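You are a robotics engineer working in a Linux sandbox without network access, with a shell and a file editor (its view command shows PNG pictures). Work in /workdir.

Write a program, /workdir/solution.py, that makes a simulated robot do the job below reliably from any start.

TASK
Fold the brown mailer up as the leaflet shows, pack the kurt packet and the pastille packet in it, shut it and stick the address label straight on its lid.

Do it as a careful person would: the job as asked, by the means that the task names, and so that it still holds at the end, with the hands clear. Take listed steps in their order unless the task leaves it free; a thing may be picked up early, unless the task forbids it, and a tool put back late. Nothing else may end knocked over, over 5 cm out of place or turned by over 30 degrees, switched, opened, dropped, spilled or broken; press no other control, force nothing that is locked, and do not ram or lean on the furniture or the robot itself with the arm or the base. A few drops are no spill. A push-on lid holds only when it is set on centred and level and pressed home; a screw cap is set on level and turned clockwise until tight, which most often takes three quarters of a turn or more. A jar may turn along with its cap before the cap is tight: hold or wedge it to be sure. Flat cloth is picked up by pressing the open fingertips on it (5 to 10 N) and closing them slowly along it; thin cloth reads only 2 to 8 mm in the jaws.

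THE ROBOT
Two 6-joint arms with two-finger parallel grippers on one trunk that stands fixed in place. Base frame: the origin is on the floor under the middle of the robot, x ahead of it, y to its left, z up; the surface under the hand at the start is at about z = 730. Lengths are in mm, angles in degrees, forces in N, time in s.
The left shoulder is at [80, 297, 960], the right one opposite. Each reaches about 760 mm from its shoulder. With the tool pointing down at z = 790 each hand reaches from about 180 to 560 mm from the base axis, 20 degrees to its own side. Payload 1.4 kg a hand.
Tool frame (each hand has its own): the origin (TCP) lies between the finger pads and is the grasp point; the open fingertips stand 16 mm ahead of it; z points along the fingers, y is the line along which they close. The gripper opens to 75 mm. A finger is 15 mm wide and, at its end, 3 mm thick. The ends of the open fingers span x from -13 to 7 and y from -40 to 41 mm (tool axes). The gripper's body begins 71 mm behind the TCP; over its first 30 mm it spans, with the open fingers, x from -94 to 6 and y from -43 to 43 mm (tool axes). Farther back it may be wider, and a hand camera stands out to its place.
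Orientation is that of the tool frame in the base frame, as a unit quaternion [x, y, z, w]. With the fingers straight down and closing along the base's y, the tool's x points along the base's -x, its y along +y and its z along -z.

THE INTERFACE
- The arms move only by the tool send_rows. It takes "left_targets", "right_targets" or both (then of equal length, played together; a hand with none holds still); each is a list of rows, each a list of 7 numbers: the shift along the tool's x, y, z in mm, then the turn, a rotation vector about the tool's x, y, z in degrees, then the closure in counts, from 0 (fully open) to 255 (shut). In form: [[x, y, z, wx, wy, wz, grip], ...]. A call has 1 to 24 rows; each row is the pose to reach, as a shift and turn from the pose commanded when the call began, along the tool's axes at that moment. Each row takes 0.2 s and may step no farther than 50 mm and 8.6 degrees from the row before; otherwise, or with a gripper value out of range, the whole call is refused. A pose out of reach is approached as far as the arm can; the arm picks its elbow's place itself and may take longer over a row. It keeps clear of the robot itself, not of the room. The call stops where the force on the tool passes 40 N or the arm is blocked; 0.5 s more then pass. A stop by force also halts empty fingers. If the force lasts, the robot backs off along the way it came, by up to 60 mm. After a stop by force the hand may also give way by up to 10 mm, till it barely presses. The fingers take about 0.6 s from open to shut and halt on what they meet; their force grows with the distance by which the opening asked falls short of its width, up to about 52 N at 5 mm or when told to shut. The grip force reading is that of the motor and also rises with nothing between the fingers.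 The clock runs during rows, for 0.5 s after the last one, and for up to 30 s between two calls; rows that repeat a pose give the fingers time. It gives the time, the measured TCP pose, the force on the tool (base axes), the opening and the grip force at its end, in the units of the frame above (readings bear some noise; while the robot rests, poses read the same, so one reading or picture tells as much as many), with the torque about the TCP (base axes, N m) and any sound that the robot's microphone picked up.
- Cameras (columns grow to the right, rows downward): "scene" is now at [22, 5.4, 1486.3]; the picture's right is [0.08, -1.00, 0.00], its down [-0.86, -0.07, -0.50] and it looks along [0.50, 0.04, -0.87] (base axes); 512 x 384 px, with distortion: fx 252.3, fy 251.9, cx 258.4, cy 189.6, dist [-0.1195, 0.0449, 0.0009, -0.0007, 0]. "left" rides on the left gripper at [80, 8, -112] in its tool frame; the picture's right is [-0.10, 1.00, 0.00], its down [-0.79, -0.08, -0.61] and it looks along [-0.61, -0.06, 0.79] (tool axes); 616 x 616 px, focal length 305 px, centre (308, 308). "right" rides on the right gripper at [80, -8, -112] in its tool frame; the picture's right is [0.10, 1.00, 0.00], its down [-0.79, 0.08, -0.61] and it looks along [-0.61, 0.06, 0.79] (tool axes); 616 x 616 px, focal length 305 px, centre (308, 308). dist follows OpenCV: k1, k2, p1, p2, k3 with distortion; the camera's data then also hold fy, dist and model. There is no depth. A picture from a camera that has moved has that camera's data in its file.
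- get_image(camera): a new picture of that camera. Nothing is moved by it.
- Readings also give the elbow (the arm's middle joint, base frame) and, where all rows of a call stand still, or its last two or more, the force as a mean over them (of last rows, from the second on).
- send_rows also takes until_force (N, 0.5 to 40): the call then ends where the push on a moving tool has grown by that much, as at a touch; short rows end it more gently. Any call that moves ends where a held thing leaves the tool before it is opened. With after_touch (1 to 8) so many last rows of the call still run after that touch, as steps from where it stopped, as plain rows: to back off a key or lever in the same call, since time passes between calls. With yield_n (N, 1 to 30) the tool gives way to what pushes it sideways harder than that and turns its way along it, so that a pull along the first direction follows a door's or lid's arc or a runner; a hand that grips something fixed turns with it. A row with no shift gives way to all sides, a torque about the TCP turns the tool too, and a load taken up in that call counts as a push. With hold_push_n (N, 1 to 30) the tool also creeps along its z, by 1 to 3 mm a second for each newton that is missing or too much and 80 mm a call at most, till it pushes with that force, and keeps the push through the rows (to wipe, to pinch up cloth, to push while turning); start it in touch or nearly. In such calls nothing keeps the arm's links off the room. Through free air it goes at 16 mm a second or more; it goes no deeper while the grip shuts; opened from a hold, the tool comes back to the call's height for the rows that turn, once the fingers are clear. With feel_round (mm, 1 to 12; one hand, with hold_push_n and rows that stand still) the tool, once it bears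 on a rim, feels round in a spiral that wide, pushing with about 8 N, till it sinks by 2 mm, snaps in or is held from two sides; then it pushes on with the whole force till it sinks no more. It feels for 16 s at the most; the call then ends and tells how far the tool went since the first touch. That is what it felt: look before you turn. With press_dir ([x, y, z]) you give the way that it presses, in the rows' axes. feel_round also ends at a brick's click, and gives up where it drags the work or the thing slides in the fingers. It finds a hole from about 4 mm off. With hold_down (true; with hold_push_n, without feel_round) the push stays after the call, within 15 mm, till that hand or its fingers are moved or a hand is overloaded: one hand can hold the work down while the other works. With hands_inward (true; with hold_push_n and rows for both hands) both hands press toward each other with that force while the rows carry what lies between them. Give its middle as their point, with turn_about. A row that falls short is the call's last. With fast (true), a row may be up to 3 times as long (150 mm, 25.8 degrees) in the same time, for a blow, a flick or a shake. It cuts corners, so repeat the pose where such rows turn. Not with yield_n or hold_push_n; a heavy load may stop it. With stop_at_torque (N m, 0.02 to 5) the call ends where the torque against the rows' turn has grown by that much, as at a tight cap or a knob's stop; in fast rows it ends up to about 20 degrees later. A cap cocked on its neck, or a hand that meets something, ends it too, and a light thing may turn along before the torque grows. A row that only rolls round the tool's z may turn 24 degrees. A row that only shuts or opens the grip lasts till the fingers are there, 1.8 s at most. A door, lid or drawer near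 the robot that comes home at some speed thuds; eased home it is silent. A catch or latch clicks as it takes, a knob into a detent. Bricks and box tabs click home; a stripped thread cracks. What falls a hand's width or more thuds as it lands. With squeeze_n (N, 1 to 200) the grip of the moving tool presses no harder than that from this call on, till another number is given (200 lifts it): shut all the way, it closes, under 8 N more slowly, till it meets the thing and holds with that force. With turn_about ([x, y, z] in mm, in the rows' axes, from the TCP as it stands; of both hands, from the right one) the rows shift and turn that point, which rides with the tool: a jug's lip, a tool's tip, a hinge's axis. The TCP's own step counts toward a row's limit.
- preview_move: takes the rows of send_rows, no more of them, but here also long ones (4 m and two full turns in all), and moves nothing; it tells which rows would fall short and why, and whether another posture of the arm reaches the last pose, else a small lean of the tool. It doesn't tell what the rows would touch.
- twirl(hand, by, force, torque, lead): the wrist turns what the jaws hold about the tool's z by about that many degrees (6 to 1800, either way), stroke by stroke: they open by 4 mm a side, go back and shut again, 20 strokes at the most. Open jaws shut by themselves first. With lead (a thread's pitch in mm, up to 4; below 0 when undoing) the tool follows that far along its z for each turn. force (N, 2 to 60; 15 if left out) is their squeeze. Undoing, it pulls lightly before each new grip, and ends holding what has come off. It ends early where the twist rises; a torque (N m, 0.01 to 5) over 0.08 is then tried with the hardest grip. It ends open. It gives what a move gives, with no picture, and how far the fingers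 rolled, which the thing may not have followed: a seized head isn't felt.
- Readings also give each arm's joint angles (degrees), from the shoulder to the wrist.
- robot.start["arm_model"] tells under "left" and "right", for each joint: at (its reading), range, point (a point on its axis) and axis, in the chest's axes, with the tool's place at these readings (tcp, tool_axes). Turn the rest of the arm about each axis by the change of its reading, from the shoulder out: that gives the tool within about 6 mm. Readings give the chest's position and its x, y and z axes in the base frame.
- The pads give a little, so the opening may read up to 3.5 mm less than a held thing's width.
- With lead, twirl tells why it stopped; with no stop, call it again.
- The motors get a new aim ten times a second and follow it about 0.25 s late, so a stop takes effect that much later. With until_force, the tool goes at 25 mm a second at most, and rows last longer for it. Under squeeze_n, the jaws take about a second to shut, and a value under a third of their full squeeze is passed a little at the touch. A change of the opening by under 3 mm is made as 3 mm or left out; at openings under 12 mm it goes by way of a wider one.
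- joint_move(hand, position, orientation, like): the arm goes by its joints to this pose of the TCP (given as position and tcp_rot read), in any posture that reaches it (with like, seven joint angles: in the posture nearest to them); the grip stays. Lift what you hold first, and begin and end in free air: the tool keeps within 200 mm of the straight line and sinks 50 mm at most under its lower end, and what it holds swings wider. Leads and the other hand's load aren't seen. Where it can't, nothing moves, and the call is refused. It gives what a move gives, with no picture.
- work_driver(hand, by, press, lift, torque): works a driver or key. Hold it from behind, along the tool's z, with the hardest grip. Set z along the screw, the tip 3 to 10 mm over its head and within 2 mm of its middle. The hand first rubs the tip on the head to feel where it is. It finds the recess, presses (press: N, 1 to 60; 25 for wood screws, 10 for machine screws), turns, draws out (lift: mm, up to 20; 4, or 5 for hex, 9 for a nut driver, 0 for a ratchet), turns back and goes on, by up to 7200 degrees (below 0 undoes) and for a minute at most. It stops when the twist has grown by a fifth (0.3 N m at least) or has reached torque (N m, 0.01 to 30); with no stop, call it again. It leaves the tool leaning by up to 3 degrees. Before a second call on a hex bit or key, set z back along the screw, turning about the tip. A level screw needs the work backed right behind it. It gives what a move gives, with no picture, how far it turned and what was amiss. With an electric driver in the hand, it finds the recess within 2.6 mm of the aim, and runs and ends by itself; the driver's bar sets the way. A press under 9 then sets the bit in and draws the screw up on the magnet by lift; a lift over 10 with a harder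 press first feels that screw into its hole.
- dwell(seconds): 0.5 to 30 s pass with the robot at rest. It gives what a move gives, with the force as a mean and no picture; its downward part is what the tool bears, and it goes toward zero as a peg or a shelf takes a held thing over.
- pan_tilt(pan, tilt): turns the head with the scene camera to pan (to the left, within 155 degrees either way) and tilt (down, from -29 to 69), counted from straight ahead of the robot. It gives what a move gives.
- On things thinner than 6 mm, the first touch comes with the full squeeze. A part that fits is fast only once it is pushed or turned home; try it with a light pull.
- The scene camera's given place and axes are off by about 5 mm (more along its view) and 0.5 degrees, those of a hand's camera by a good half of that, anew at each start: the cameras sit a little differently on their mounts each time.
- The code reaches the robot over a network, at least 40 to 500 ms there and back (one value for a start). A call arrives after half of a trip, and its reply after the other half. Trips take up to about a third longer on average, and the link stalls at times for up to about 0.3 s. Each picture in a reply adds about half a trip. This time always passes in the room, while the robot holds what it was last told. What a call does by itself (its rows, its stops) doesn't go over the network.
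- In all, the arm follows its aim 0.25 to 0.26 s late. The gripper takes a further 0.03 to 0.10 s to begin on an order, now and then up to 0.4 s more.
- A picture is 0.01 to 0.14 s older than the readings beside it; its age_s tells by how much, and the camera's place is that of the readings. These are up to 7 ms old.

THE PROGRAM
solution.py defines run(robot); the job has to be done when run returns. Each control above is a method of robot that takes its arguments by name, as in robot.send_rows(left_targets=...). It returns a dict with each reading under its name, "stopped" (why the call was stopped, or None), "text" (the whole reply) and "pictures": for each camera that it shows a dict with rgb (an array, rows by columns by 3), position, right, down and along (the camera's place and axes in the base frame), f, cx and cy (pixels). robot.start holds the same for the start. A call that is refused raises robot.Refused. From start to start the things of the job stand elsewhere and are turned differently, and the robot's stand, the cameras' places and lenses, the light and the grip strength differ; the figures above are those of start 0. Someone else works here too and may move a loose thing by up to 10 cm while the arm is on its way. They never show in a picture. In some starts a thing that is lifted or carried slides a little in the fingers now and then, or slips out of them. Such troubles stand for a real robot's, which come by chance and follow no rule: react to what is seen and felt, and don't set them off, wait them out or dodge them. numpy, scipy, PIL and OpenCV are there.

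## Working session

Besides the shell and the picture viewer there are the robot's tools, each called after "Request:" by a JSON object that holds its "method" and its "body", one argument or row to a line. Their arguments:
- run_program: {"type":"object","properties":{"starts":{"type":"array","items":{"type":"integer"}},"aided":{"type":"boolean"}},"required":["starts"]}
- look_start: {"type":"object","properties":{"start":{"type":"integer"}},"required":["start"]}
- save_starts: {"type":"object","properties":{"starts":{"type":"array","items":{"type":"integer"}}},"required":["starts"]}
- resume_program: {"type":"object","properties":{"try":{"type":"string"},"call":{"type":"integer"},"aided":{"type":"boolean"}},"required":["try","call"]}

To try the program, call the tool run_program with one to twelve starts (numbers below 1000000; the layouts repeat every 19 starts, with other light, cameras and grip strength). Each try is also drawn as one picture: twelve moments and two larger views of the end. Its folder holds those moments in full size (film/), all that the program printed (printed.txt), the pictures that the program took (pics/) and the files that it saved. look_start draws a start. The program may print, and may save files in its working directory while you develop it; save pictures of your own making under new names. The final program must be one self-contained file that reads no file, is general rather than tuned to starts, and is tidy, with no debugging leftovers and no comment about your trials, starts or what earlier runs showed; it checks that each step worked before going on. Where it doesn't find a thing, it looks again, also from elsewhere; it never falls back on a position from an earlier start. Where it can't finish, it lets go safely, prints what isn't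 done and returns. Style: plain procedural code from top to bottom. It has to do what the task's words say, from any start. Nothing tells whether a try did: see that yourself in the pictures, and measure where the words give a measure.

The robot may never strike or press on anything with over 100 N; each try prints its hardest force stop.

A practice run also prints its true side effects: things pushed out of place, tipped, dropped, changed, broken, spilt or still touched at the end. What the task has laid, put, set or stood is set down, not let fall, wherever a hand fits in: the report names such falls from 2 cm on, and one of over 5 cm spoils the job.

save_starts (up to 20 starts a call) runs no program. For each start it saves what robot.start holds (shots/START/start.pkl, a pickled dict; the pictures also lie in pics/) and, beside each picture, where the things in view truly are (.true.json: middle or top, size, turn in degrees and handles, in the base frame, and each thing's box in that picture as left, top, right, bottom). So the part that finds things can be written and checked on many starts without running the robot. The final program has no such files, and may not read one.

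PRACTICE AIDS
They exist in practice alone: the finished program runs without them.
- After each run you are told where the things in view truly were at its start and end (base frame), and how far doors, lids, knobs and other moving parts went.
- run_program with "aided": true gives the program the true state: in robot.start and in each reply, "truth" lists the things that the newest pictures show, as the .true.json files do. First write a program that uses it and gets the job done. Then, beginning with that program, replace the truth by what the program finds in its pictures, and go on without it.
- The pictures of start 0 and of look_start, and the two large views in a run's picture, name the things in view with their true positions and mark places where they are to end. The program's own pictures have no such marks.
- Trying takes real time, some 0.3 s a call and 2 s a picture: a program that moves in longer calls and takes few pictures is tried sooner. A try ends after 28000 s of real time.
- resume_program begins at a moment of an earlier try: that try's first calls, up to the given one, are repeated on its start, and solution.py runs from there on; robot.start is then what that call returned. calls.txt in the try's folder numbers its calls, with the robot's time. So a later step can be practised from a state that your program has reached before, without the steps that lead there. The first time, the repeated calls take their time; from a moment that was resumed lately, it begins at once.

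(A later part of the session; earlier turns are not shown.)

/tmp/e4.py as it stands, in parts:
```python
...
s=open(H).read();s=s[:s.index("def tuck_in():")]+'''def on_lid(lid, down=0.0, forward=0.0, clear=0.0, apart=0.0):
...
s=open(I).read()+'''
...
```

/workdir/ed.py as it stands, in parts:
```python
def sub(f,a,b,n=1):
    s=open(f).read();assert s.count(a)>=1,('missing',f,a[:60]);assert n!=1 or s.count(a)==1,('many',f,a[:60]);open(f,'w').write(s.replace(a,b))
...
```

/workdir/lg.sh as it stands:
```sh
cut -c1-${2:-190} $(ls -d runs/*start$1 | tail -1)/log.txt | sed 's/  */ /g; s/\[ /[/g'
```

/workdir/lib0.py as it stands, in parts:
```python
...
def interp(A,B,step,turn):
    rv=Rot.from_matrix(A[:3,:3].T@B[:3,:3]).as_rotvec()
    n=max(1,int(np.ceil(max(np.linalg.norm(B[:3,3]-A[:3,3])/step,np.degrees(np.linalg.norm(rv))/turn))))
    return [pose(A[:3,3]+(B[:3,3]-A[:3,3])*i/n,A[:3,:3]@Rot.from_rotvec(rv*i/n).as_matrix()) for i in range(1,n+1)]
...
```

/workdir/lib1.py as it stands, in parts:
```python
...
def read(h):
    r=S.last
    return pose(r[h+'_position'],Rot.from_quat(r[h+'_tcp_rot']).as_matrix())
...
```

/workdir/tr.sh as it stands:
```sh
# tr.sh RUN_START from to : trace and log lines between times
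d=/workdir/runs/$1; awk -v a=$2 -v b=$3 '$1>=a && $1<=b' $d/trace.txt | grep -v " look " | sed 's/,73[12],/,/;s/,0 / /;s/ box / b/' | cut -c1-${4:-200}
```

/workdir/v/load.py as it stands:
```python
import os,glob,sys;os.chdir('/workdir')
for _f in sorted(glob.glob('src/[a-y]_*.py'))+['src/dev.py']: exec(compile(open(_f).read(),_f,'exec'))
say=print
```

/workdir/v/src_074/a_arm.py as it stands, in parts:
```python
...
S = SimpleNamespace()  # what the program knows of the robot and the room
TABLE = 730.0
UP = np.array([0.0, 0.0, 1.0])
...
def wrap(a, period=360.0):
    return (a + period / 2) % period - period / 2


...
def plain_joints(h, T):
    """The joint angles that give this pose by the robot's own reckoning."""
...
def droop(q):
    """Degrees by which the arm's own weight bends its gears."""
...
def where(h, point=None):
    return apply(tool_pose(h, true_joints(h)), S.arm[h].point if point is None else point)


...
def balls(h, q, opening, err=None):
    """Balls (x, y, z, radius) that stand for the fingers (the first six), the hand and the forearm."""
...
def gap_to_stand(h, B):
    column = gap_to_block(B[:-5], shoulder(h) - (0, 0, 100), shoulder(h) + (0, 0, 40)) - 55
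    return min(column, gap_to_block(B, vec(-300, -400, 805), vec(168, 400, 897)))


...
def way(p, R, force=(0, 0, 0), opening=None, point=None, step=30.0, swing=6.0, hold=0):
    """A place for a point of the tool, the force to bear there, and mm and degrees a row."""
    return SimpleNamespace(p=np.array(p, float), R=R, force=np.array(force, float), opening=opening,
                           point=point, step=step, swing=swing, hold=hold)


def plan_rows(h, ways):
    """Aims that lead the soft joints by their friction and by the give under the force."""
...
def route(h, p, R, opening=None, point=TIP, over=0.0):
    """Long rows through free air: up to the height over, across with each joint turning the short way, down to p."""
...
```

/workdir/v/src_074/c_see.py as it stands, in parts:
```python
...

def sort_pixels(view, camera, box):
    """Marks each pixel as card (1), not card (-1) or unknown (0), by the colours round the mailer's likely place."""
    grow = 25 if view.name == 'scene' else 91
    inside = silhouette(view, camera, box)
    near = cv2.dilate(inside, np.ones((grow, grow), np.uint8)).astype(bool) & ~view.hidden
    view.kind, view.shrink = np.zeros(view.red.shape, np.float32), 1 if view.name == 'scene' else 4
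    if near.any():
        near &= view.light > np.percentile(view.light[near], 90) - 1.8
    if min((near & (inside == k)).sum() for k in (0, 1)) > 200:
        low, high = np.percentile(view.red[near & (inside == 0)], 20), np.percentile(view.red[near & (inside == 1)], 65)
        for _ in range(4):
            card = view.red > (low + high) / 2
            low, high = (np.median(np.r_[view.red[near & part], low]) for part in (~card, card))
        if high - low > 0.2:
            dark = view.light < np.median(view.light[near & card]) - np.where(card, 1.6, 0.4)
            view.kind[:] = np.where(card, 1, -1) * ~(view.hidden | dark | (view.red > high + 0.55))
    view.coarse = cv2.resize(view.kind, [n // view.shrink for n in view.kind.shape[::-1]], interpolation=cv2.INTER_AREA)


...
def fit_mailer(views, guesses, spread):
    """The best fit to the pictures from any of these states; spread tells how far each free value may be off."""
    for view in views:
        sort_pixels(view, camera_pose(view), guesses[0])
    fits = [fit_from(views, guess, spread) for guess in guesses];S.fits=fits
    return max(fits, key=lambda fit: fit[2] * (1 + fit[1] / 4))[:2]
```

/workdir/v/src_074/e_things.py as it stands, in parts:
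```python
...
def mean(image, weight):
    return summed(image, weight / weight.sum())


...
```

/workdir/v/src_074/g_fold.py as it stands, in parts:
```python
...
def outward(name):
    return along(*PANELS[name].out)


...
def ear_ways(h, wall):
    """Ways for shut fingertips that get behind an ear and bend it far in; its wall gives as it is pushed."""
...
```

```bash
cd /workdir; cat > /tmp/e1.py <<'E'
import sys;sys.path.insert(0,'/workdir')
from ed import *
sub('src/c_see.py','''        low, high = np.percentile(view.red[near & (inside == 0)], 20), np.percentile(view.red[near & (inside == 1)], 65)
        for _ in range(4):
            card = view.red > (low + high) / 2
            low, high = (np.median(np.r_[view.red[near & part], low]) for part in (~card, card))
        if high - low > 0.2:
            dark = view.light < np.median(view.light[near & card]) - np.where(card, 1.6, 0.4)
            view.kind[:] = np.where(card, 1, -1) * ~(view.hidden | dark | (view.red > high + 0.55))''','''        red = brownness(view)
        low, high = np.percentile(red[near & (inside == 0)], 20), np.percentile(red[near & (inside == 1)], 65)
        for _ in range(4):
            card = red > (low + high) / 2
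            low, high = (np.median(np.r_[red[near & part], low]) for part in (~card, card))
        if high - low > 0.2:
            dark = view.light < np.median(view.light[near & card]) - np.where(card, 1.6, 0.4)
            view.kind[:] = np.where(card, 1, -1) * ~(view.hidden | dark | (red > high + 0.55))''')
sub('src/c_see.py','''def sort_pixels(view, camera, box):''','''def brownness(view):
    """The redness, made up for the way that bright things look paler."""
    return view.red / np.interp(np.exp(view.light), (75, 190), (1, 0.62))


def sort_pixels(view, camera, box):''')
E
python3 /tmp/e1.py; cat ed.py; cat > /tmp/b.py <<'E'
import sys;sys.path.insert(0,'/workdir/v');exec(open('/workdir/v/load.py').read())
import pickle
def load(f):
    V,S.err,S.mount,box,t,spread=pickle.load(open(f,'rb'))
    for v in V:
        soft=cv2.GaussianBlur(v.rgb.astype(np.float32),(0,0),0.5 if v.name=='scene' else 0.8)+4
        v.red=np.log(soft[...,0]/soft[...,2]);v.light=np.log(soft.mean(2))
    return V,box,t,spread
new=brownness;R=[]
for f in sorted(glob.glob('runs/074_start*/look*.pkl'))[int(sys.argv[1])::2]:
    V,box,t,spread=load(f);row=[f]
    if abs(wrap(box['yaw']-t['yaw']))>20: continue
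    for k in(0,1):
        brownness=new if k else (lambda v:v.red)
        b,sh=fit_mailer(V,[box],spread);row.append((sh,{n:b[n]-t[n] for n in spread},S.fits[0][2]))
    R.append(row)
pickle.dump(R,open('/tmp/b%s.pkl'%sys.argv[1],'wb'))
E
(OMP_NUM_THREADS=1 python3 /tmp/b.py 0 >/tmp/b0.txt 2>&1 &) ; (OMP_NUM_THREADS=1 python3 /tmp/b.py 1 >/tmp/b1.txt 2>&1 &) ; sh tr.sh 074_start264 300 348 165;  sh lg.sh 264 260 | grep -v "beyond reach" | sed -n '/CHECKPOINT shift/,$p' | head -12; sh lg.sh 264 | grep places
```

```text
def sub(f,a,b,n=1):
    s=open(f).read();assert s.count(a)>=1,('missing',f,a[:60]);assert n!=1 or s.count(a)==1,('many',f,a[:60]);open(f,'w').write(s.replace(a,b))
def cut(f,a,b,new):
    s=open(f).read();i=s.index(a);j=s.index(b,i+1) if b else len(s);open(f,'w').write(s[:i]+new+s[j:])
300.8 slide_to R 57,-59,43 o-2,3,1 f-4,6,-1 w2 b420,-28,733,-90,1 F92 feR88
303.1 slide_to R 93,-61,99 o-2,6,3 f-1,-1,-3 w50 b421,-28,-90 F68 feR86
306.0 slide_to L -193,-23,153 o2,3,3 f-2,-6,-1 w50 R 205,-29,150 o1,1 f-1,-9,-1 w50 b421,-28,-90,0 
311.9 fold_ears STOP L -161,-124,57 o0,0 f1,-1,4 w0 R -15,-17,23 o0,0,0 f0,0,3 w0 b421,-28,-90,0 
314.5 recover L -216,-133,133 o1,2,3 f1,1,-4 w20 R 26,-21,126 o-3,4,-4 f0,-1,-3 w20 b421,-28,-90 
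323.9 fold_ears L -167,106,34 o-2,-4,-1 f-1,0,3 w0 R -13,-12,24 o0,-2,-3 f-1,3,3 w0 b421,-28,-90 
331.0 fold_ears L -128,67,112 o1,8,5 f2,-1,-4 w0 R -16,-8,5 o1,-1 f2,-1,19 w0 b419,-31,-88,0 B33 F67 beL86
333.0 fold_ears R -22,4,112 o-5,11,6 f0,-1,-2 w0 b419,-31,-88 
335.2 fold_ears L -203,-23,152 o-1,-1,2 f2,6,-1 w0 R 201,-31,151 o3,2,1 f-1,-7,-1 w0 b419,-31,-88 
341.8 fold_ears STOP L -165,-131,62 o0,0 f0,1,4 w0 R -12,-22,54 o0,0,0 f0,2,2 w0 b419,-31,-88,0 
344.3 recover L -220,-126,135 o1,13,5 f2,0,-4 w20 R 28,-22,126 o-2,9,-4 f-2,-2,-4 w20 b419,-31,-88 
CHECKPOINT shift 307.2
 {feL-1, feR86, oR39, beR83}
 TEXT 311.9 ["left hand out of reach, approached as far as the arm can: row 8 (row 8: the arm would meet the robot's body; short by 21.0 mm and 0.0 degrees)"]
 FAILED an arm met something on its way
 LOOK 11 t318 share 0.61 x 428(421) y -31(-28) yaw -89(-90) left front ear 87(-1) left back ear 0(0) front 58(68) back 45(44)
 FAILED {'left front ear': 87, 'left back ear': 0}
 LOOK 12 t336 share 0.75 x 426(419) y -33(-31) yaw -88(-88) left front ear 7(-1) left back ear 87(86) front 46(46) back 34(34)
 FAILED {'left front ear': 7, 'left back ear': 87}
 TEXT 341.8 ["left hand out of reach, approached as far as the arm can: row 7 (row 7: the arm would meet the robot's body; short by 5.0 mm and 0.0 degrees)"]
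 FAILED an arm met something on its way
 LOOK 13 t348 share 0.67 x 426(419) y -33(-31) yaw -88(-88) left front ear -5(-1) left back ear 87(86) front 51(67) back 34(33)
 FAILED {'left front ear': -5, 'left back ear': 87}
places [410. -40. -4.] {'right': array([430., 50., -90.]), 'left': array([430., -35., -90.]), 'ears': array([430., 50., -90.])}
```

```bash
cd /workdir; cat > /tmp/g.py <<'E'
exec(open('/workdir/v/load.py').read())
def ck(s,name):
    d=sorted(glob.glob('runs/*start%d'%s))[-1];t=[l.split()[2] for l in open(d+'/log.txt') if l.startswith('CHECKPOINT '+name)][0]
    vars(S).update(pickle.load(open('ck/%d_%.1f.pkl'%(s,float(t)),'rb')))
def nominal(h,arm):
    q=plain_joints(h,arm.sent);return balls(h,q-droop(q),arm.opening,np.zeros(18))
if __name__=='__main__':
  for s in(264,251,253,254,255,256,258,259,267,271,276):
    out=[]
    for h,name in(('left','shift'),('right','carry')):
        ck(s,name);o=outward(h+' outer');W=ear_ways(h,'front');first,R,aside=W[0].p,W[0].R,45*o+12*outward('front')
        ways=route(h,first+aside+25*UP,R,opening=0,over=TABLE+120)+[way(first+aside+4*UP,R,hold=1),way(first+aside-25*o+2*UP,R)]+W[:5]
        rows=plan_rows(h,ways)[-12:]
        out.append('%s x%.0f '%(h[0],S.box['x'])+' '.join('%d/%d'%(gap_to_stand(h,balls(h,a.aim,0)),gap_to_stand(h,nominal(h,a))) for a in rows[1:10]))
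    print(s,*out,sep='  ')
E
python3 /tmp/g.py; sh tr.sh 074_start267 357 420 170; sh lg.sh 267 170 | grep -v "beyond reach" | sed -n '/CHECKPOINT sideL/,$p' | head -24
```

```text
264  l x428 6/-6 6/-8 6/-9 6/-11 6/-11 7/-2 19/13 26/22 35/33  r x432 16/12 16/12 16/11 16/18 16/18 16/22 28/34 35/44 44/54
251  l x431 8/5 7/3 7/2 7/1 7/1 8/14 21/26 27/35 36/46  r x432 17/15 17/13 17/12 17/12 17/12 16/23 28/35 35/44 44/55
253  l x435 12/14 12/13 12/12 12/14 12/14 13/25 25/37 32/46 41/56  r x428 12/14 12/13 12/11 12/11 12/11 12/22 24/33 31/43 40/53
254  l x432 10/8 10/7 10/6 10/7 10/7 10/13 23/30 30/39 39/50  r x430 16/4 15/2 15/1 15/2 15/2 15/12 27/21 34/33 43/44
255  l x434 12/3 11/1 11/0 11/-1 11/-1 12/10 24/24 31/34 40/44  r x430 14/6 14/4 14/3 14/4 14/4 14/15 26/26 33/36 41/46
256  l x436 13/10 13/8 13/6 13/5 13/5 14/14 26/30 33/39 42/50  r x430 15/12 14/11 14/10 14/12 14/12 14/21 26/33 33/43 42/53
258  l x429 8/4 8/3 8/2 8/2 8/2 8/14 21/27 27/36 36/46  r x427 13/4 13/3 13/1 13/1 13/1 13/13 24/24 31/33 40/44
259  l x434 11/5 11/4 11/3 11/2 11/2 12/2 24/27 31/35 39/46  r x431 15/6 15/4 15/3 15/7 15/7 14/15 26/23 33/36 42/46
267  l x431 11/5 11/4 11/3 11/3 11/3 11/2 23/26 30/36 39/46  r x435 18/13 18/11 18/10 18/15 18/15 18/22 30/31 37/43 46/54
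271  l x434 10/1 10/0 10/-1 10/-2 10/-2 11/-2 23/22 30/31 39/42  r x431 15/15 14/14 14/13 14/20 14/20 14/25 26/33 33/47 42/57
276  l x434 9/0 8/0 8/-2 8/-2 8/-2 9/0 22/23 28/27 37/40  r x432 14/6 13/5 13/3 13/7 13/7 14/15 26/24 32/36 41/46
362.3 take_front L -66,-79,84 o-3,-3,-3 f0,0,2 w70 R 97,57,115 o0,0,3 f1,0,3 w35 b426,-18,-90 
364.8 take_front L -63,-63,47 o5,10,5 f-2,-6,3 w2 b433,-24,735,-91,2 F91 feL87 feR87 oL37
369.6 hold_ends R 93,53,63 o1,0,1 f0,0,4 w2 L -62,-64,43 o3,8,1 f-1,-3,4 w3 b432,-22,-91 B38 F92 beR92 feL88 feR88
373.9 hold_ends R 92,12,40 o3,6,7 f2,3,15 w2 b432,-22,-91 beR91
374.9 hold_ends R 92,12,40 o4,6,7 f2,3,16 w2 L -63,-63,43 o3,9,1 f-1,-3,4 w2 b432,-22,-91 beR90
377.2 hold_ends L -97,-64,96 o4,2,-1 f1,-1,-4 w29 b431,-22,-91 iL0
380.4 roll_over L -246,-8,55 o2,-9,-3 f0,1,3 w29 b431,-22,-91 B81 beR91 feR89
388.9 roll_over L -98,4,23 o5,-11 f1,-5,13 w8 R 90,11,40 o7,1,2 f-1,5,0 w2 b432,-28,-94,0 F90 beL90 beR94 feL90 feR87 iL123 oL90 tL56
390.0 drop_tabs L -98,4,23 o5,-10 f0,-4,14 w8 b432,-28,-94,0 feR86
392.2 drop_tabs L -93,-64,72 o9,-8,5 f0,-7,31 w12 b436,-30,734,-96,1 beR92 feR85 iL121 oR35 tL54
393.9 drop_tabs L -92,-58,78 o9,0,11 f-1,-8,4 w12 b437,-29,734,-96,1 oR32 tL55
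395.1 drop_tabs L -93,-57,77 o7,0,10 f-3,-8,6 w8 b437,-29,734,-96,2 feR84 iL123 oR31 tL56
396.1 drop_tabs L -93,-58,77 o7,0,10 f-2,-6,4 w9 b437,-29,734,-96,2 iL122 oR30 tL57
398.4 drop_tabs L -95,-61,71 o6,-4,4 f0,-4,32 w9 b438,-29,735,-95,2 beR91 iL120 oR27 tL59
400.2 drop_tabs L -92,-56,76 o8,3,9 f-1,-7,5 w9 b438,-29,735,-96,2 oR26 tL60
401.5 drop_tabs L -93,-54,77 o7,4,10 f-3,-6,4 w8 b437,-29,734,-96,1 oR25 tL59
402.5 drop_tabs L -93,-55,77 o7,3,10 f-2,-6,4 w9 b438,-29,734,-96,2 oR24 tL60
405.3 drop_tabs L -95,-58,71 o5,-1,4 f-1,-1,29 w9 b439,-28,736,-95,3 beR90 feR83 iL119 oR23 tL61
407.4 drop_tabs L -92,-54,76 o7,4,9 f-1,-3,3 w10 b438,-28,736,-96,2 beR91 oR22 tL60
408.7 drop_tabs L -93,-54,77 o7,4,10 f-3,-3,2 w8 b438,-29,735,-96,2 iL120
409.8 drop_tabs L -93,-54,77 o7,4,10 f-1,-4,2 w9 b438,-29,735,-96,2 
412.2 drop_tabs L -94,-58,72 o6,0,5 f2,1,33 w9 b439,-28,737,-95,3 beR90 iL118 tL61
414.4 drop_tabs L -93,-54,76 o7,5,9 f-2,-5,4 w10 b438,-29,736,-96,2 beR91 iL119 oR21
415.6 drop_tabs L -93,-53,76 o7,5,9 f-3,-4,3 w8 b438,-29,736,-96,2 tL60
417.9 drop_tabs L -89,-46,145 o5,3,3 f0,-1,-4 w23 b434,-20,737,-93,5 beL87 feL87 iL72 oL52 oR31 tL33
CHECKPOINT sideL 357.8
 {feR86, F68, oR38, beR85, feL86, oL38, B37}
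 ends 5 7.007308907162724
 ends l t373.9 o37.4 t0.4 i0.0 F92.1 B37.6 tab x203.8 z82.9 tip [-66 -59 42] tilt -23 w3.0 g13 boxtilt 0 z 0.0 -763 -12.0
 held t377.2 l aim[-98 -59 97] off[4 2 -1] w30 box [6 1 1] -1 F92 oL37
 roll l t388.9 o90.5 t56.3 i123.0 F89.5 B88.0 tab x91.6 z5.0 tip [-102 8 23] tilt 1 w8.4 g43 boxtilt 0 z 1.0 -763 0.0
 eased l t390.0 o90.5 t56.5 i122.8 F89.5 B88.0 tab x91.6 z5.0 tip [-101 9 23] tilt 1 w8.4 g42 boxtilt 0 z 0.0 -763 0.0
 pressed19 l t392.2 o90.3 t54.5 i120.7 F88.0 B88.0 tab x87.2 z5.4 tip [-96 -59 72] tilt 3 w12.6 g5 boxtilt 1 z -763 -763 1.0
0 [-6.7, 0.5, 30.6]
 again l t395.1 o90.5 t56.5 i122.9 F88.0 B88.0 tab x91.7 z5.0 tip [-96 -53 77] tilt 3 w8.7 g58 boxtilt 2 z -763 -763 1.0
 eased l t396.1 o90.4 t57.2 i121.7 F88.0 B88.0 tab x91.1 z5.0 tip [-96 -53 77] tilt 3 w9.6 g11 boxtilt 2 z -763 -763 1.0
 pressed20 l t398.4 o90.4 t58.8 i120.3 F88.0 B88.0 tab x91.2 z4.8 tip [-99 -56 71] tilt 3 w9.9 g7 boxtilt 2 z -763 -763 2.0
0 [-4.1, 0.7, 32.2]
 again l t401.5 o90.4 t59.1 i120.4 F88.0 B88.0 tab x91.6 z4.8 tip [-97 -49 77] tilt 3 w8.7 g58 boxtilt 1 z -763 -763 1.0
 eased l t402.5 o90.4 t59.6 i120.0 F88.0 B88.0 tab x91.7 z4.7 tip [-96 -50 77] tilt 3 w9.6 g8 boxtilt 2 z -763 -763 1.0
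 pressed21 l t405.3 o90.4 t60.9 i118.7 F88.0 B88.0 tab x91.6 z4.6 tip [-98 -53 71] tilt 3 w9.9 g5 boxtilt 3 z -763 -763 3.0
0 [-0.5, 0.6, 29.0]
 again l t408.7 o90.4 t59.9 i119.7 F88.0 B88.0 tab x91.7 z4.7 tip [-97 -49 77] tilt 3 w8.7 g58 boxtilt 2 z -763 -763 2.0
 eased l t409.8 o90.4 t60.0 i119.6 F88.0 B88.0 tab x91.7 z4.7 tip [-96 -49 77] tilt 3 w9.3 g10 boxtilt 2 z -763 -763 2.0
 pressed25 l t412.2 o90.3 t61.4 i118.3 F88.0 B88.0 tab x91.7 z4.5 tip [-97 -53 72] tilt 3 w9.6 g8 boxtilt 3 z -763 -763 3.0
0 [1.2, -2.3, 32.8]
 again l t415.6 o90.4 t60.4 i119.3 F88.0 B88.0 tab x91.8 z4.6 tip [-97 -49 76] tilt 3 w8.7 g58 boxtilt 2 z -763 -763 2.0
 let go l t417.9 o52.3 t32.8 i72.3 F88.0 B88.0 tab x78.9 z82.6 tip [-92 -41 145] tilt 2 w23.7 g0 boxtilt 5 z -763 -763 -2.0
 LOOK 15 t424 share 0.83 x 432(427) y -17(-20) yaw -92(-92) left outer 50(51) left top 40(32) left inner 62(70) front 68(68) back 46(46)
```

```bash
cd /workdir; for d in runs/074_start* runs/071_start*; do f=$d/trace.txt; echo -n "${d:5} "; awk '/hold_ends/{p=1} p&&/drop_tabs/{exit} p' $f | grep -v " look " | sed 's/ box / b/' | awk '{s=""; for(i=1;i<=NF;i++) if($i~/^[FB][0-9]+$/ || $i~/^tL/) s=s" "$i; if($2=="hold_ends"&&$3=="R"&&NR<4) r=$4" "$5" "$6; printf "%s%s |", substr($2,1,1), s} END{print " R",r}'; done | cut -c1-150; cat /tmp/b0.txt /tmp/b1.txt; ls /tmp/b?.pkl
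```

```text
074_start251 h B38 F92 |h |h |h B87 |r |r tL70 | R 93,14,37 o6,3,5 f3,-1,17
074_start253 h B39 F92 |h |h |h B88 |r |r tL70 | R 91,13,38 o1,3,5 f0,0,16
074_start254 h B39 F91 |h F92 |h |h |r B84 |r tL69 | R 89,12,36 o-1,4,3 f1,3,14
074_start255 h F92 |h B82 |h |h |r |r F91 tL65 | R 90,14,37 o2,5,5 f2,3,12
074_start256 h B39 F92 |h |h |h |r B89 |r tL81 | R 91,12,40 o3,1,7 f2,-3,18
074_start258 h B38 |h |h |h B84 |r |r tL70 | R 91,13,37 o4,3,4 f2,-2,18
074_start259 h B41 F92 |h |h |h B88 |r |r tL75 | R 91,13,38 o1,3,6 f0,-1,17
074_start262  R 
074_start264  R 
074_start267 h B38 F92 |h |h |h |r B81 |r F90 tL56 | R 92,12,40 o4,6,7 f2,3,16
074_start271 h B40 F92 |h |h |h |r B85 |r F86 tL72 | R 90,12,39 o-1,4,7 f2,-3,19
074_start276 h B39 F92 |h |h |h B84 |r |r F91 tL68 | R 95,15,36 o6,5,3 f3,2,14
071_start239 h B40 F92 |h |h |h B83 |r |r tL69 | R 89,11,37 o1,5,4 f1,2,14
071_start242 h B37 |h B83 |h |h |r |r F90 tL69 | R 91,12,36 o-2,4,3 f1,3,14
071_start243 h |h B83 |h |h |r |r tL69 | R 90,11,38 o1,4,6 f2,0,16
071_start244 h F92 |h B87 |h |h |r |r tL70 | R 93,13,39 o6,2,6 f3,0,16
071_start245 h F92 |h B86 |h |h B85 |r |r B46 |r |t F68 |t B45 F90 |h F92 |h B85 |h |h |r B46 F68 |r |r |r |r |r |o |t |t F91 |h B45 F92 |h B77 |r B46
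071_start246  R 
071_start247 h B39 F92 |h B88 |h |h |r |r tL68 | R 86,13,35 o-3,2,2 f1,1,17
071_start248 h B39 F92 |h B88 |h |h |r |r tL70 | R 92,14,38 o4,5,6 f3,-2,18
071_start249 h B44 F92 |h B82 |h |h |r |r F90 tL69 | R 89,15,36 o2,5,4 f1,2,14
071_start250 h B41 F92 |h B88 |h |h |r |r tL72 | R 91,12,38 o1,4,5 f1,-2,18
071_start252 h B38 |h B85 |h |h |r |r B39 F64 tL0 |r |o |t |r |r |o |t |r |r |o |r |t |r |r |o | R 91,13,39 o1,2,6 f2,-1,16
071_start257  R ls: cannot access '/tmp/b?.pkl': No such file or directory
```

```bash
cd /workdir; sh tr.sh 074_start276 505 570 170; sh lg.sh 276 260 | sed -n '/CHECKPOINT lockL/,$p' | head -16; sh lg.sh 276 | grep places; grep -n "52[0-9]\.[0-9]" runs/074_start276/calls.txt | cut -c1-200 | head; ls /tmp/b?.pkl
```

```text
505.5 lock_left_side L -206,-53,147 o-1,1,-3 f2,-7,-2 w24 R 196,-19,152 o2,1,2 f3,-10,-1 w30 b439,64,-94 beR86 oR28
513.5 take_side L -88,-40,98 o6,-3,-2 f2,8,-2 w40 b439,64,-94 
516.5 take_side L -97,-13,39 o3,0,-1 f-1,-6,2 w8 b439,58,-94 iL93 tL87
519.9 slide_by_side L -97,-13,39 o3,1,-1 f1,7,6 w8 b430,177,-91,1 feR85
527.3 roll_over STOP R 95,-93,65 o0,0 f11,-6,0 w30 b429,177,-91,0 oR30
530.3 recover L -125,-50,117 o-3,-18,-13 f2,0,-3 w19 R 87,-96,124 o-21,9,-6 f-8,3,1 w38 b429,177,-91 tL86
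541.0 recover L -148,-48,173 o0,0,1 f1,-5,-3 w28 R 84,-99,159 o-37,17,-13 f-3,1,-2 w46 b429,177,-91 
544.9 overview L -332,-268,255 o-5,-3 f6,-3,-4 w28 R 688,-261,262 o-4,-6,7 f-6,-2,-4 w46 b429,177,-91,0 
550.8 take_side L 153,-15,104 o6,-2,4 f-6,-6,1 w39 b429,177,-91 
553.8 take_side L 148,7,40 o3,0 f-5,-8,1 w0 b430,176,-90,0 lid-1
557.3 recover L 121,-6,131 o1,3,1 f1,-1,-5 w20 R 705,-274,262 o-6,-6,7 f-6,-1,-4 w54 b430,175,-90 
567.4 recover L 95,-26,172 o0,0 f6,7,2 w28 R 734,-271,253 o-2,-2,-2 f-8,-2,-5 w62 b430,175,-90,0 
CHECKPOINT lockL 507.0
 {tL88, oR28, feR84, beR86, oL90, iL92}
 LOOK 16 t521 share 0.33 x 418(430) y 173(177) yaw -87(-91)
 LOOK 17 t521 share 0.13 x 431(430) y 85(177) yaw 99(-91)
beyond reach right [400.1 35.4 880. ] [42.6 70.6 13.1 98. 94.2 40.3]
beyond reach right [396. 99.9 880. ] [50.7 73.1 13.1 101.1 102.5 46.6]
beyond reach right [391.8 164.3 880. ] [54.5 74.4 13.1 102.3 106.8 49.5]
beyond reach right [391.8 164.3 880. ] [57.6 75.5 13.1 103.9 111.1 51.8]
beyond reach right [399.6 228.8 880. ] [60.6 76.8 13.1 104.6 115.6 53.8]
beyond reach right [399.6 228.8 880. ] [62.7 77.8 13.1 105.6 120.3 55. ]
beyond reach right [425.9 293.2 880. ] [64. 78.7 13.1 105.3 123.6 55.5]
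beyond reach right [425.9 293.2 880. ] [65. 79.4 13.1 105.1 127.1 55.6]
beyond reach right [425.9 293.2 880. ] [65.7 79.9 13.1 104.8 130.6 55.4]
beyond reach right [381.5 325.4 880. ] [68. 80.3 13.1 105.9 131.8 57.6]
beyond reach right [381.5 325.4 880. ] [69.7 80.5 13.1 106.7 133.2 59. ]
beyond reach right [381.5 325.4 880. ] [71. 80.7 13.1 107.3 134.7 60. ]
places [410. 85. -4.] {'right': array([430., 185., -90.]), 'left': array([430., 65., -90.]), 'ears': array([430. , 122.5, -90. ])}
221:221 521.3 s send_rows
222:222 521.9 s get_image
223:223 522.7 s get_image
224:224 523.5 s get_image
225:225 527.3 s send_rows
/tmp/b0.pkl
/tmp/b1.pkl
```

```bash
cd /workdir; cat > /tmp/b2.py <<'E'
import pickle,numpy as np
R=sorted(pickle.load(open('/tmp/b0.pkl','rb'))+pickle.load(open('/tmp/b1.pkl','rb')))
for k in(1,2):
    sh=np.array([r[k][0] for r in R]);print(len(R),np.percentile(sh,[1,5,10,25,50]).round(2))
    for n in('yaw','front','back','lid','tuck'):
        e=np.array([(r[k][1][n]+180)%360-180 for r in R if n in r[k][1]]);print('  ',n,np.percentile(abs(e),[50,90,97]).round(1),end='')
    print()
for r in R:
    if min(r[1][0],r[2][0])<0.66 or r[2][0]<r[1][0]-0.1: print(r[0][9:],'%.2f %.2f'%(r[1][0],r[2][0]),{n:(round(r[1][1][n]),round(r[2][1][n])) for n in('x','y','yaw')})
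E
python3 /tmp/b2.py
```

```text
271 [0.34 0.67 0.74 0.84 0.92]
   yaw [0.4 1.  1.3]   front [0.2 1.8 3.5]   back [0.1 0.9 1.8]   lid [1.1 3.1 9.4]   tuck [ 1.4  3.8 11.6]
271 [0.35 0.72 0.79 0.88 0.93]
   yaw [0.4 1.  1.2]   front [0.2 1.6 3.5]   back [0.1 1.  1.8]   lid [1.1 3.  8.1]   tuck [ 1.4  4.  11.8]
start253/look25.pkl 0.32 0.30 {'x': (53, 56), 'y': (-118, -118), 'yaw': (0, 0)}
start253/look26.pkl 0.24 0.22 {'x': (58, 67), 'y': (-31, -33), 'yaw': (-1, 1)}
start255/look14.pkl 0.67 0.66 {'x': (1, 1), 'y': (-3, -3), 'yaw': (-1, -1)}
start258/look13.pkl 0.60 0.62 {'x': (1, 2), 'y': (-10, -10), 'yaw': (-2, -2)}
start262/look16.pkl 0.42 0.72 {'x': (0, 0), 'y': (-5, -5), 'yaw': (0, 0)}
start262/look18.pkl 0.35 0.52 {'x': (1, 3), 'y': (-5, -6), 'yaw': (0, 0)}
start264/look07.pkl 0.62 0.68 {'x': (7, 7), 'y': (-1, -1), 'yaw': (0, 0)}
start264/look11.pkl 0.62 0.68 {'x': (7, 7), 'y': (-3, -3), 'yaw': (1, 1)}
start267/look18.pkl 0.16 0.16 {'x': (8, 8), 'y': (20, 20), 'yaw': (1, 1)}
start267/look20.pkl 0.37 0.37 {'x': (48, 47), 'y': (-15, -16), 'yaw': (0, 0)}
start271/look15.pkl 0.61 0.80 {'x': (-8, -8), 'y': (1, 0), 'yaw': (1, 1)}
start276/look08.pkl 0.59 0.78 {'x': (2, 2), 'y': (3, 3), 'yaw': (0, 0)}
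start276/look12.pkl 0.58 0.79 {'x': (4, 4), 'y': (3, 3), 'yaw': (0, 0)}
start276/look16.pkl 0.54 0.67 {'x': (-3, 1), 'y': (-2, 1), 'yaw': (2, 1)}
```

View /workdir/runs/074_start276/look16.jpg

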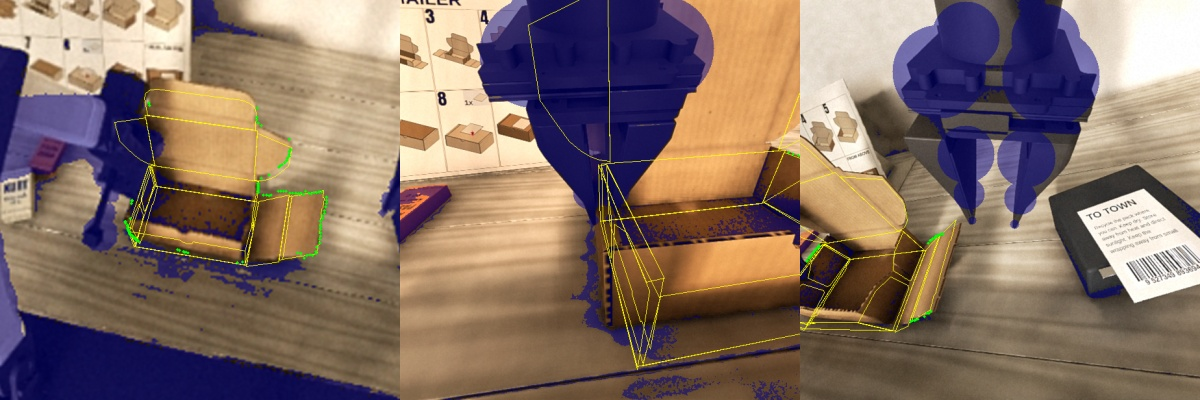

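```bash
cd /workdir; sh lg.sh 271 230 | sed -n '/CHECKPOINT lockR/,/CHECKPOINT pack/p' | grep -v "stopped in row" | cut -c1-200 | head -36; sh tr.sh 074_start271 486 516 150; sh lg.sh 271 200 | grep -E "^park|found|places" | head -8; ls runs/074_start271/pics | sed -n '95,125p' | tr '\n' ' '
```

```text
CHECKPOINT lockR 444.2
 {tR92, tL82, oR90, iR88, oL90, iL97, beR90, beL90}
 found kurt packet [337. 440. 751.] 52.0 0.91 [[348.0, 442.0, 740.0], 51.0]
 grip 54.8 [329.1 446.2 735. ] 20.8
 at release 54.8
 LOOK 17 t472 share 0.92 x 463(468) y 41(39) yaw -90(-91)
 area kurt packet 5552 True {'name': 'kurt packet', 'centre': [470.0, 66.0, 743.0], 'size': [55.0, 100.0, 21.0], 'yaw': 88.0, 'tilt': 0, 'foot_top_z': [733.0, 754.0]}
beyond reach left [562. 501. 920.] [-22.6 68.4 13.5 76.3 88.6 -2.9]
beyond reach left [562. 501. 920.] [-22.6 64.9 13.5 79.9 88.6 -2.8]
beyond reach left [529.3 501.7 925.4] [-23.8 63.1 13.5 82.9 89. -3.9]
 not seen pastille packet namespace(top=array([563., 500., 748.]), yaw=np.float64(170.0), score=np.float32(0.93958074))
beyond reach left [559.2 483.1 920. ] [-20.8 64.4 13.5 80.3 88.6 -2.8]
 not seen pastille packet namespace(top=array([560., 499., 748.]), yaw=np.float64(170.0), score=np.float32(0.9102627))
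beyond reach left [552.1 466.2 920. ] [-19.3 63.9 13.5 80.9 88.6 -2.8]
beyond reach left [550. 486.1 878.4] [-21.6 68.9 13.5 79.3 87.9 -5. ]
beyond reach left [540.7 475.7 894.6] [-21. 68.6 13.5 81.2 87.5 -4.4]
beyond reach left [540.7 475.7 894.6] [-21.1 67. 13.5 82.8 87.5 -4.5]
beyond reach left [540.7 500.7 894.6] [-22.4 67.2 13.5 82.6 87.3 -5.8]
beyond reach left [540.7 500.7 894.6] [-23.6 67.4 13.5 82.5 87.1 -7. ]
beyond reach left [539.2 475.1 890.9] [-21. 69.1 13.5 81.4 87.5 -4.4]
beyond reach left [539.2 475.1 890.9] [-21.1 67.5 13.5 83.1 87.5 -4.5]
beyond reach left [539.2 500.1 890.9] [-22.4 67.7 13.5 82.9 87.3 -5.8]
beyond reach left [539.2 500.1 890.9] [-23.6 67.9 13.5 82.7 87.1 -7. ]
 LOOK 18 t519 share 0.83 x 463(468) y 40(39) yaw -90(-91)
 area pastille packet 512 False {'name': 'pastille packet', 'centre': [571.0, 498.0, 739.0], 'size': [48.0, 105.0, 18.0], 'yaw': 169.0, 'tilt': 0, 'foot_top_z': [730.0, 748.0]}
beyond reach left [560. 499. 920.] [-22.5 68.3 13.5 76.4 88.6 -2.9]
beyond reach left [560. 499. 920.] [-22.4 64.7 13.5 80. 88.6 -2.8]
beyond reach left [527.5 499.9 925.4] [-23.7 59. 21.8 78.8 89. -3.9]
 not seen pastille packet namespace(top=array([561., 498., 748.]), yaw=np.float64(169.0), score=np.float32(0.90716136))
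beyond reach left [557.2 481.2 920. ] [-20.7 64.3 13.5 80.4 88.6 -2.8]
 not seen pastille packet namespace(top=array([560., 499., 748.]), yaw=np.float64(169.0), score=np.float32(0.91733426))
beyond reach left [552.1 466.2 920. ] [-19.3 63.9 13.5 80.9 88.6 -2.8]
beyond reach left [548.2 487.3 893. ] [-21.8 67.1 13.5 79.6 87.7 -5.2]
beyond reach left [543.4 469.6 893.5] [-20.2 64.7 21.8 76.5 87.9 -3.6]
beyond reach left [543.4 469.6 893.5] [-20.2 67.1 13.5 82.4 87.9 -3.6]
beyond reach left [543.4 494.6 893.5] [-21.5 67.3 13.5 82.2 87.7 -4.9]
489.0 hover L -437,94,143 o5,-2,-5 f2,-6,-2 w74 b468,39,-91 
494.1 seek L -462,-295,253 o7,-3,-2 f-6,4,3 w74 b468,39,-91 
502.7 hover L -421,92,186 o4,3,8 f6,-15,-5 w74 b468,39,-91 
506.4 seek STOP L -420,87,148 o0,0 f-1,2,-3 w74 b468,39,-91,0 
508.6 recover STOP L -436,86,120 o0,0 f-7,16,1 w74 R 212,-30,149 o0,0,0 f1,0,0 w32 b468,39,-91,0 
510.5 recover STOP L -435,84,117 o0,0 f-3,7,-2 w74 b468,39,-91,0 
512.2 recover R 238,-31,144 o2,-1,-5 f0,11,-1 w40 b468,39,-91 
514.1 recover STOP L -436,82,105 o0,0 f-3,8,-3 w74 b468,39,-91,0 
places [410. 35. -4.] {'right': array([430., 140., -90.]), 'left': array([430. , 2.5, -90. ]), 'ears': array([430., 100., -90.])}
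 found kurt packet [364. 365. 751.] 25.0 0.91 [[376.0, 366.0, 740.0], 24.0]
park kurt packet [364. 365. 751.] [350. 450.]
 found kurt packet [335. 441. 751.] 53.0 0.91 [[348.0, 442.0, 740.0], 51.0]
 found kurt packet [337. 440. 751.] 52.0 0.91 [[348.0, 442.0, 740.0], 51.0]
 found pastille packet [562. 497. 748.] 169.0 0.93 [[571.0, 498.0, 739.0], 169.0]
102_right.json 102_right.png 113_scene.json 113_scene.png 114_left.json 114_left.png 115_right.json 115_right.png 123_scene.json 123_scene.png 124_left.json 124_left.png 125_right.json 125_right.png 132_scene.json 132_scene.png 133_left.json 133_left.png 134_right.json 134_right.png 143_scene.json 143_scene.png 144_left.json 144_left.png 145_right.json 145_right.png 156_scene.json 156_scene.png 157_left.json 157_left.png 158_right.json 
```

```bash
cd /workdir; awk '$2>488 && $2<600 && $4=="get_image"{print $1}' runs/074_start271/calls.txt | while read n; do ls runs/074_start271/pics/$(printf %03d $n)_left.png 2>/dev/null; done | tr '\n' ' ' > /tmp/l.txt; cat /tmp/l.txt; python3 mont.py /tmp/a.png 4 0.5 $(cat /tmp/l.txt); cat src/e_things.py | sed -n 1,70p
```

```text
runs/074_start271/pics/277_left.png runs/074_start271/pics/301_left.png 

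# ---------------------------------------------------------------- the other things on the table

# Seen from above, each is made of bands (from y, to y, half the width); those of its print add up to its darkness.
LOOKS = {
    'kurt packet': SimpleNamespace(height=21, width=55, reach=60, least=0.83, tint=(-9, 0.0), blue=0.05, paper=-0.45, top=[(-48, 48, 25.5)], print=(
        (33, 41, 26, 0.25), (2, 23, 22, 0.8), (-12, -5, 20, 0.4), (-25, -18, 8.5, 0.4), (-41, -33, 26, 0.25))),
    'pastille packet': SimpleNamespace(height=18, width=48, reach=60, least=0.81, tint=(0.7, 9), blue=-9, paper=-1.5, top=[(-49, 49, 21)], print=(
        (39.5, 46, 23, 0.3), (13, 23.5, 18, 0.7), (-3, 8, 19, 0.7), (-16, -9.5, 17, 0.45), (-28, -21, 8.5, 0.45),
        (-46, -39.5, 23, 0.3))),
    'label': SimpleNamespace(height=75, reach=102, least=0.88, tint=(-9, 0.3), blue=-9, paper=-0.45, top=[(-14, 83, 55), (-47, 0, 35)], print=(
        (-18, 95, 65, 1.6), (-18, 50, 38, -1.6), (-40, -20, 26, 0.6), (33, 43, 28, 0.3)))}
PACKETS = ('kurt packet', 'pastille packet')
CELL = 4.0
MAP_X, MAP_Y = np.arange(100, 950, CELL), np.arange(-720, 720, CELL)


def table_colour(view):
    """The bare table's redness and brightness in this picture."""
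    xs, ys = np.arange(300, 620, 10.0), np.arange(-480, 540, 10.0)
    red, light = (from_above(view, image, TABLE, xs, ys) for image in (view.red, view.light))
    if np.isfinite(red).sum() < 50:
        red, light = view.red, view.light
    bare = np.nanpercentile(red, 25, method='nearest')
    return bare, np.median(light[abs(red - bare) < 0.15])


def summed(image, weight):
    return cv2.filter2D(image, -1, weight.astype(np.float32), borderType=cv2.BORDER_REPLICATE)


def mean(image, weight):
    return summed(image, weight / weight.sum())


def match_print(view, name, z, xs, ys, yaws):
    """For each spot of a map of the level z, how well the thing's print fits there at best, and at which turn."""
    looks, cell = LOOKS[name], xs[1] - xs[0]
    red, light = (from_above(view, image - bare, z, xs, ys).astype(np.float32) for image, bare in zip((view.red, view.light), table_colour(view)))
    unseen = np.isnan(light).astype(np.float32)
    red, light = np.nan_to_num(red), cv2.GaussianBlur(np.nan_to_num(light), (0, 0), 2 / cell)
    half, scores = int(looks.reach / cell), []
    for yaw in yaws:
        x, y = np.tensordot(rz(-yaw)[:2, :2], np.mgrid[-half:half + 1, -half:half + 1] * cell, 1)

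        def band(y0, y1, x1):
            return np.prod(np.clip(np.array([x1 - abs(x), y - y0, y1 - y]) / cell + 0.5, 0, 1), 0).astype(np.float32)

        ink = cv2.GaussianBlur(sum(dark * band(*edges) for *edges, dark in looks.print), (0, 0), 2.5 / cell)
        top = (sum(band(*edges) for edges in looks.top) > 0.5).astype(np.float32)
        basis = np.linalg.qr(np.column_stack([(k * top).ravel() for k in (1, x, y, ink)]))[0].T.reshape(4, *top.shape)
        basis[3] *= -np.sign((basis[3] * ink).sum())
        *shading, printed = (summed(light, k) for k in basis)
        score = printed / np.sqrt(np.maximum(summed(light ** 2, top) - np.sum(np.square(shading), 0), 0.05 ** 2 * top.sum()))
        tint, paper = mean(red, np.maximum(ink, 0) ** 3), np.maximum(basis[3], 0)
        scores.append(score * (tint > looks.tint[0]) * (tint < looks.tint[1]) * (mean(red, paper) - tint > looks.blue)
                      * (mean(light, paper) > looks.paper) * (mean(unseen, top) < 0.08))
    return np.max(scores, 0), np.array(yaws)[np.argmax(scores, 0)]


def find_thing(view, name, floor=TABLE, near=None):
    """The middle of the thing's top and its turn; None if it isn't seen."""
    z, reach = floor + LOOKS[name].height, LOOKS[name].reach
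    low, high = (vec(200, -680), vec(770, 680)) if near is None else (near[:2] - 130, near[:2] + 130)
    xs, ys = (np.arange(a - reach, b + reach, 3.0) for a, b in zip(low, high))
    scores, yaws = match_print(view, name, z, xs, ys, np.arange(-180, 180, 9.0))
    scores[(xs < 195) | (xs > 770)] = 0
    found = []
    for _ in range(6):
```

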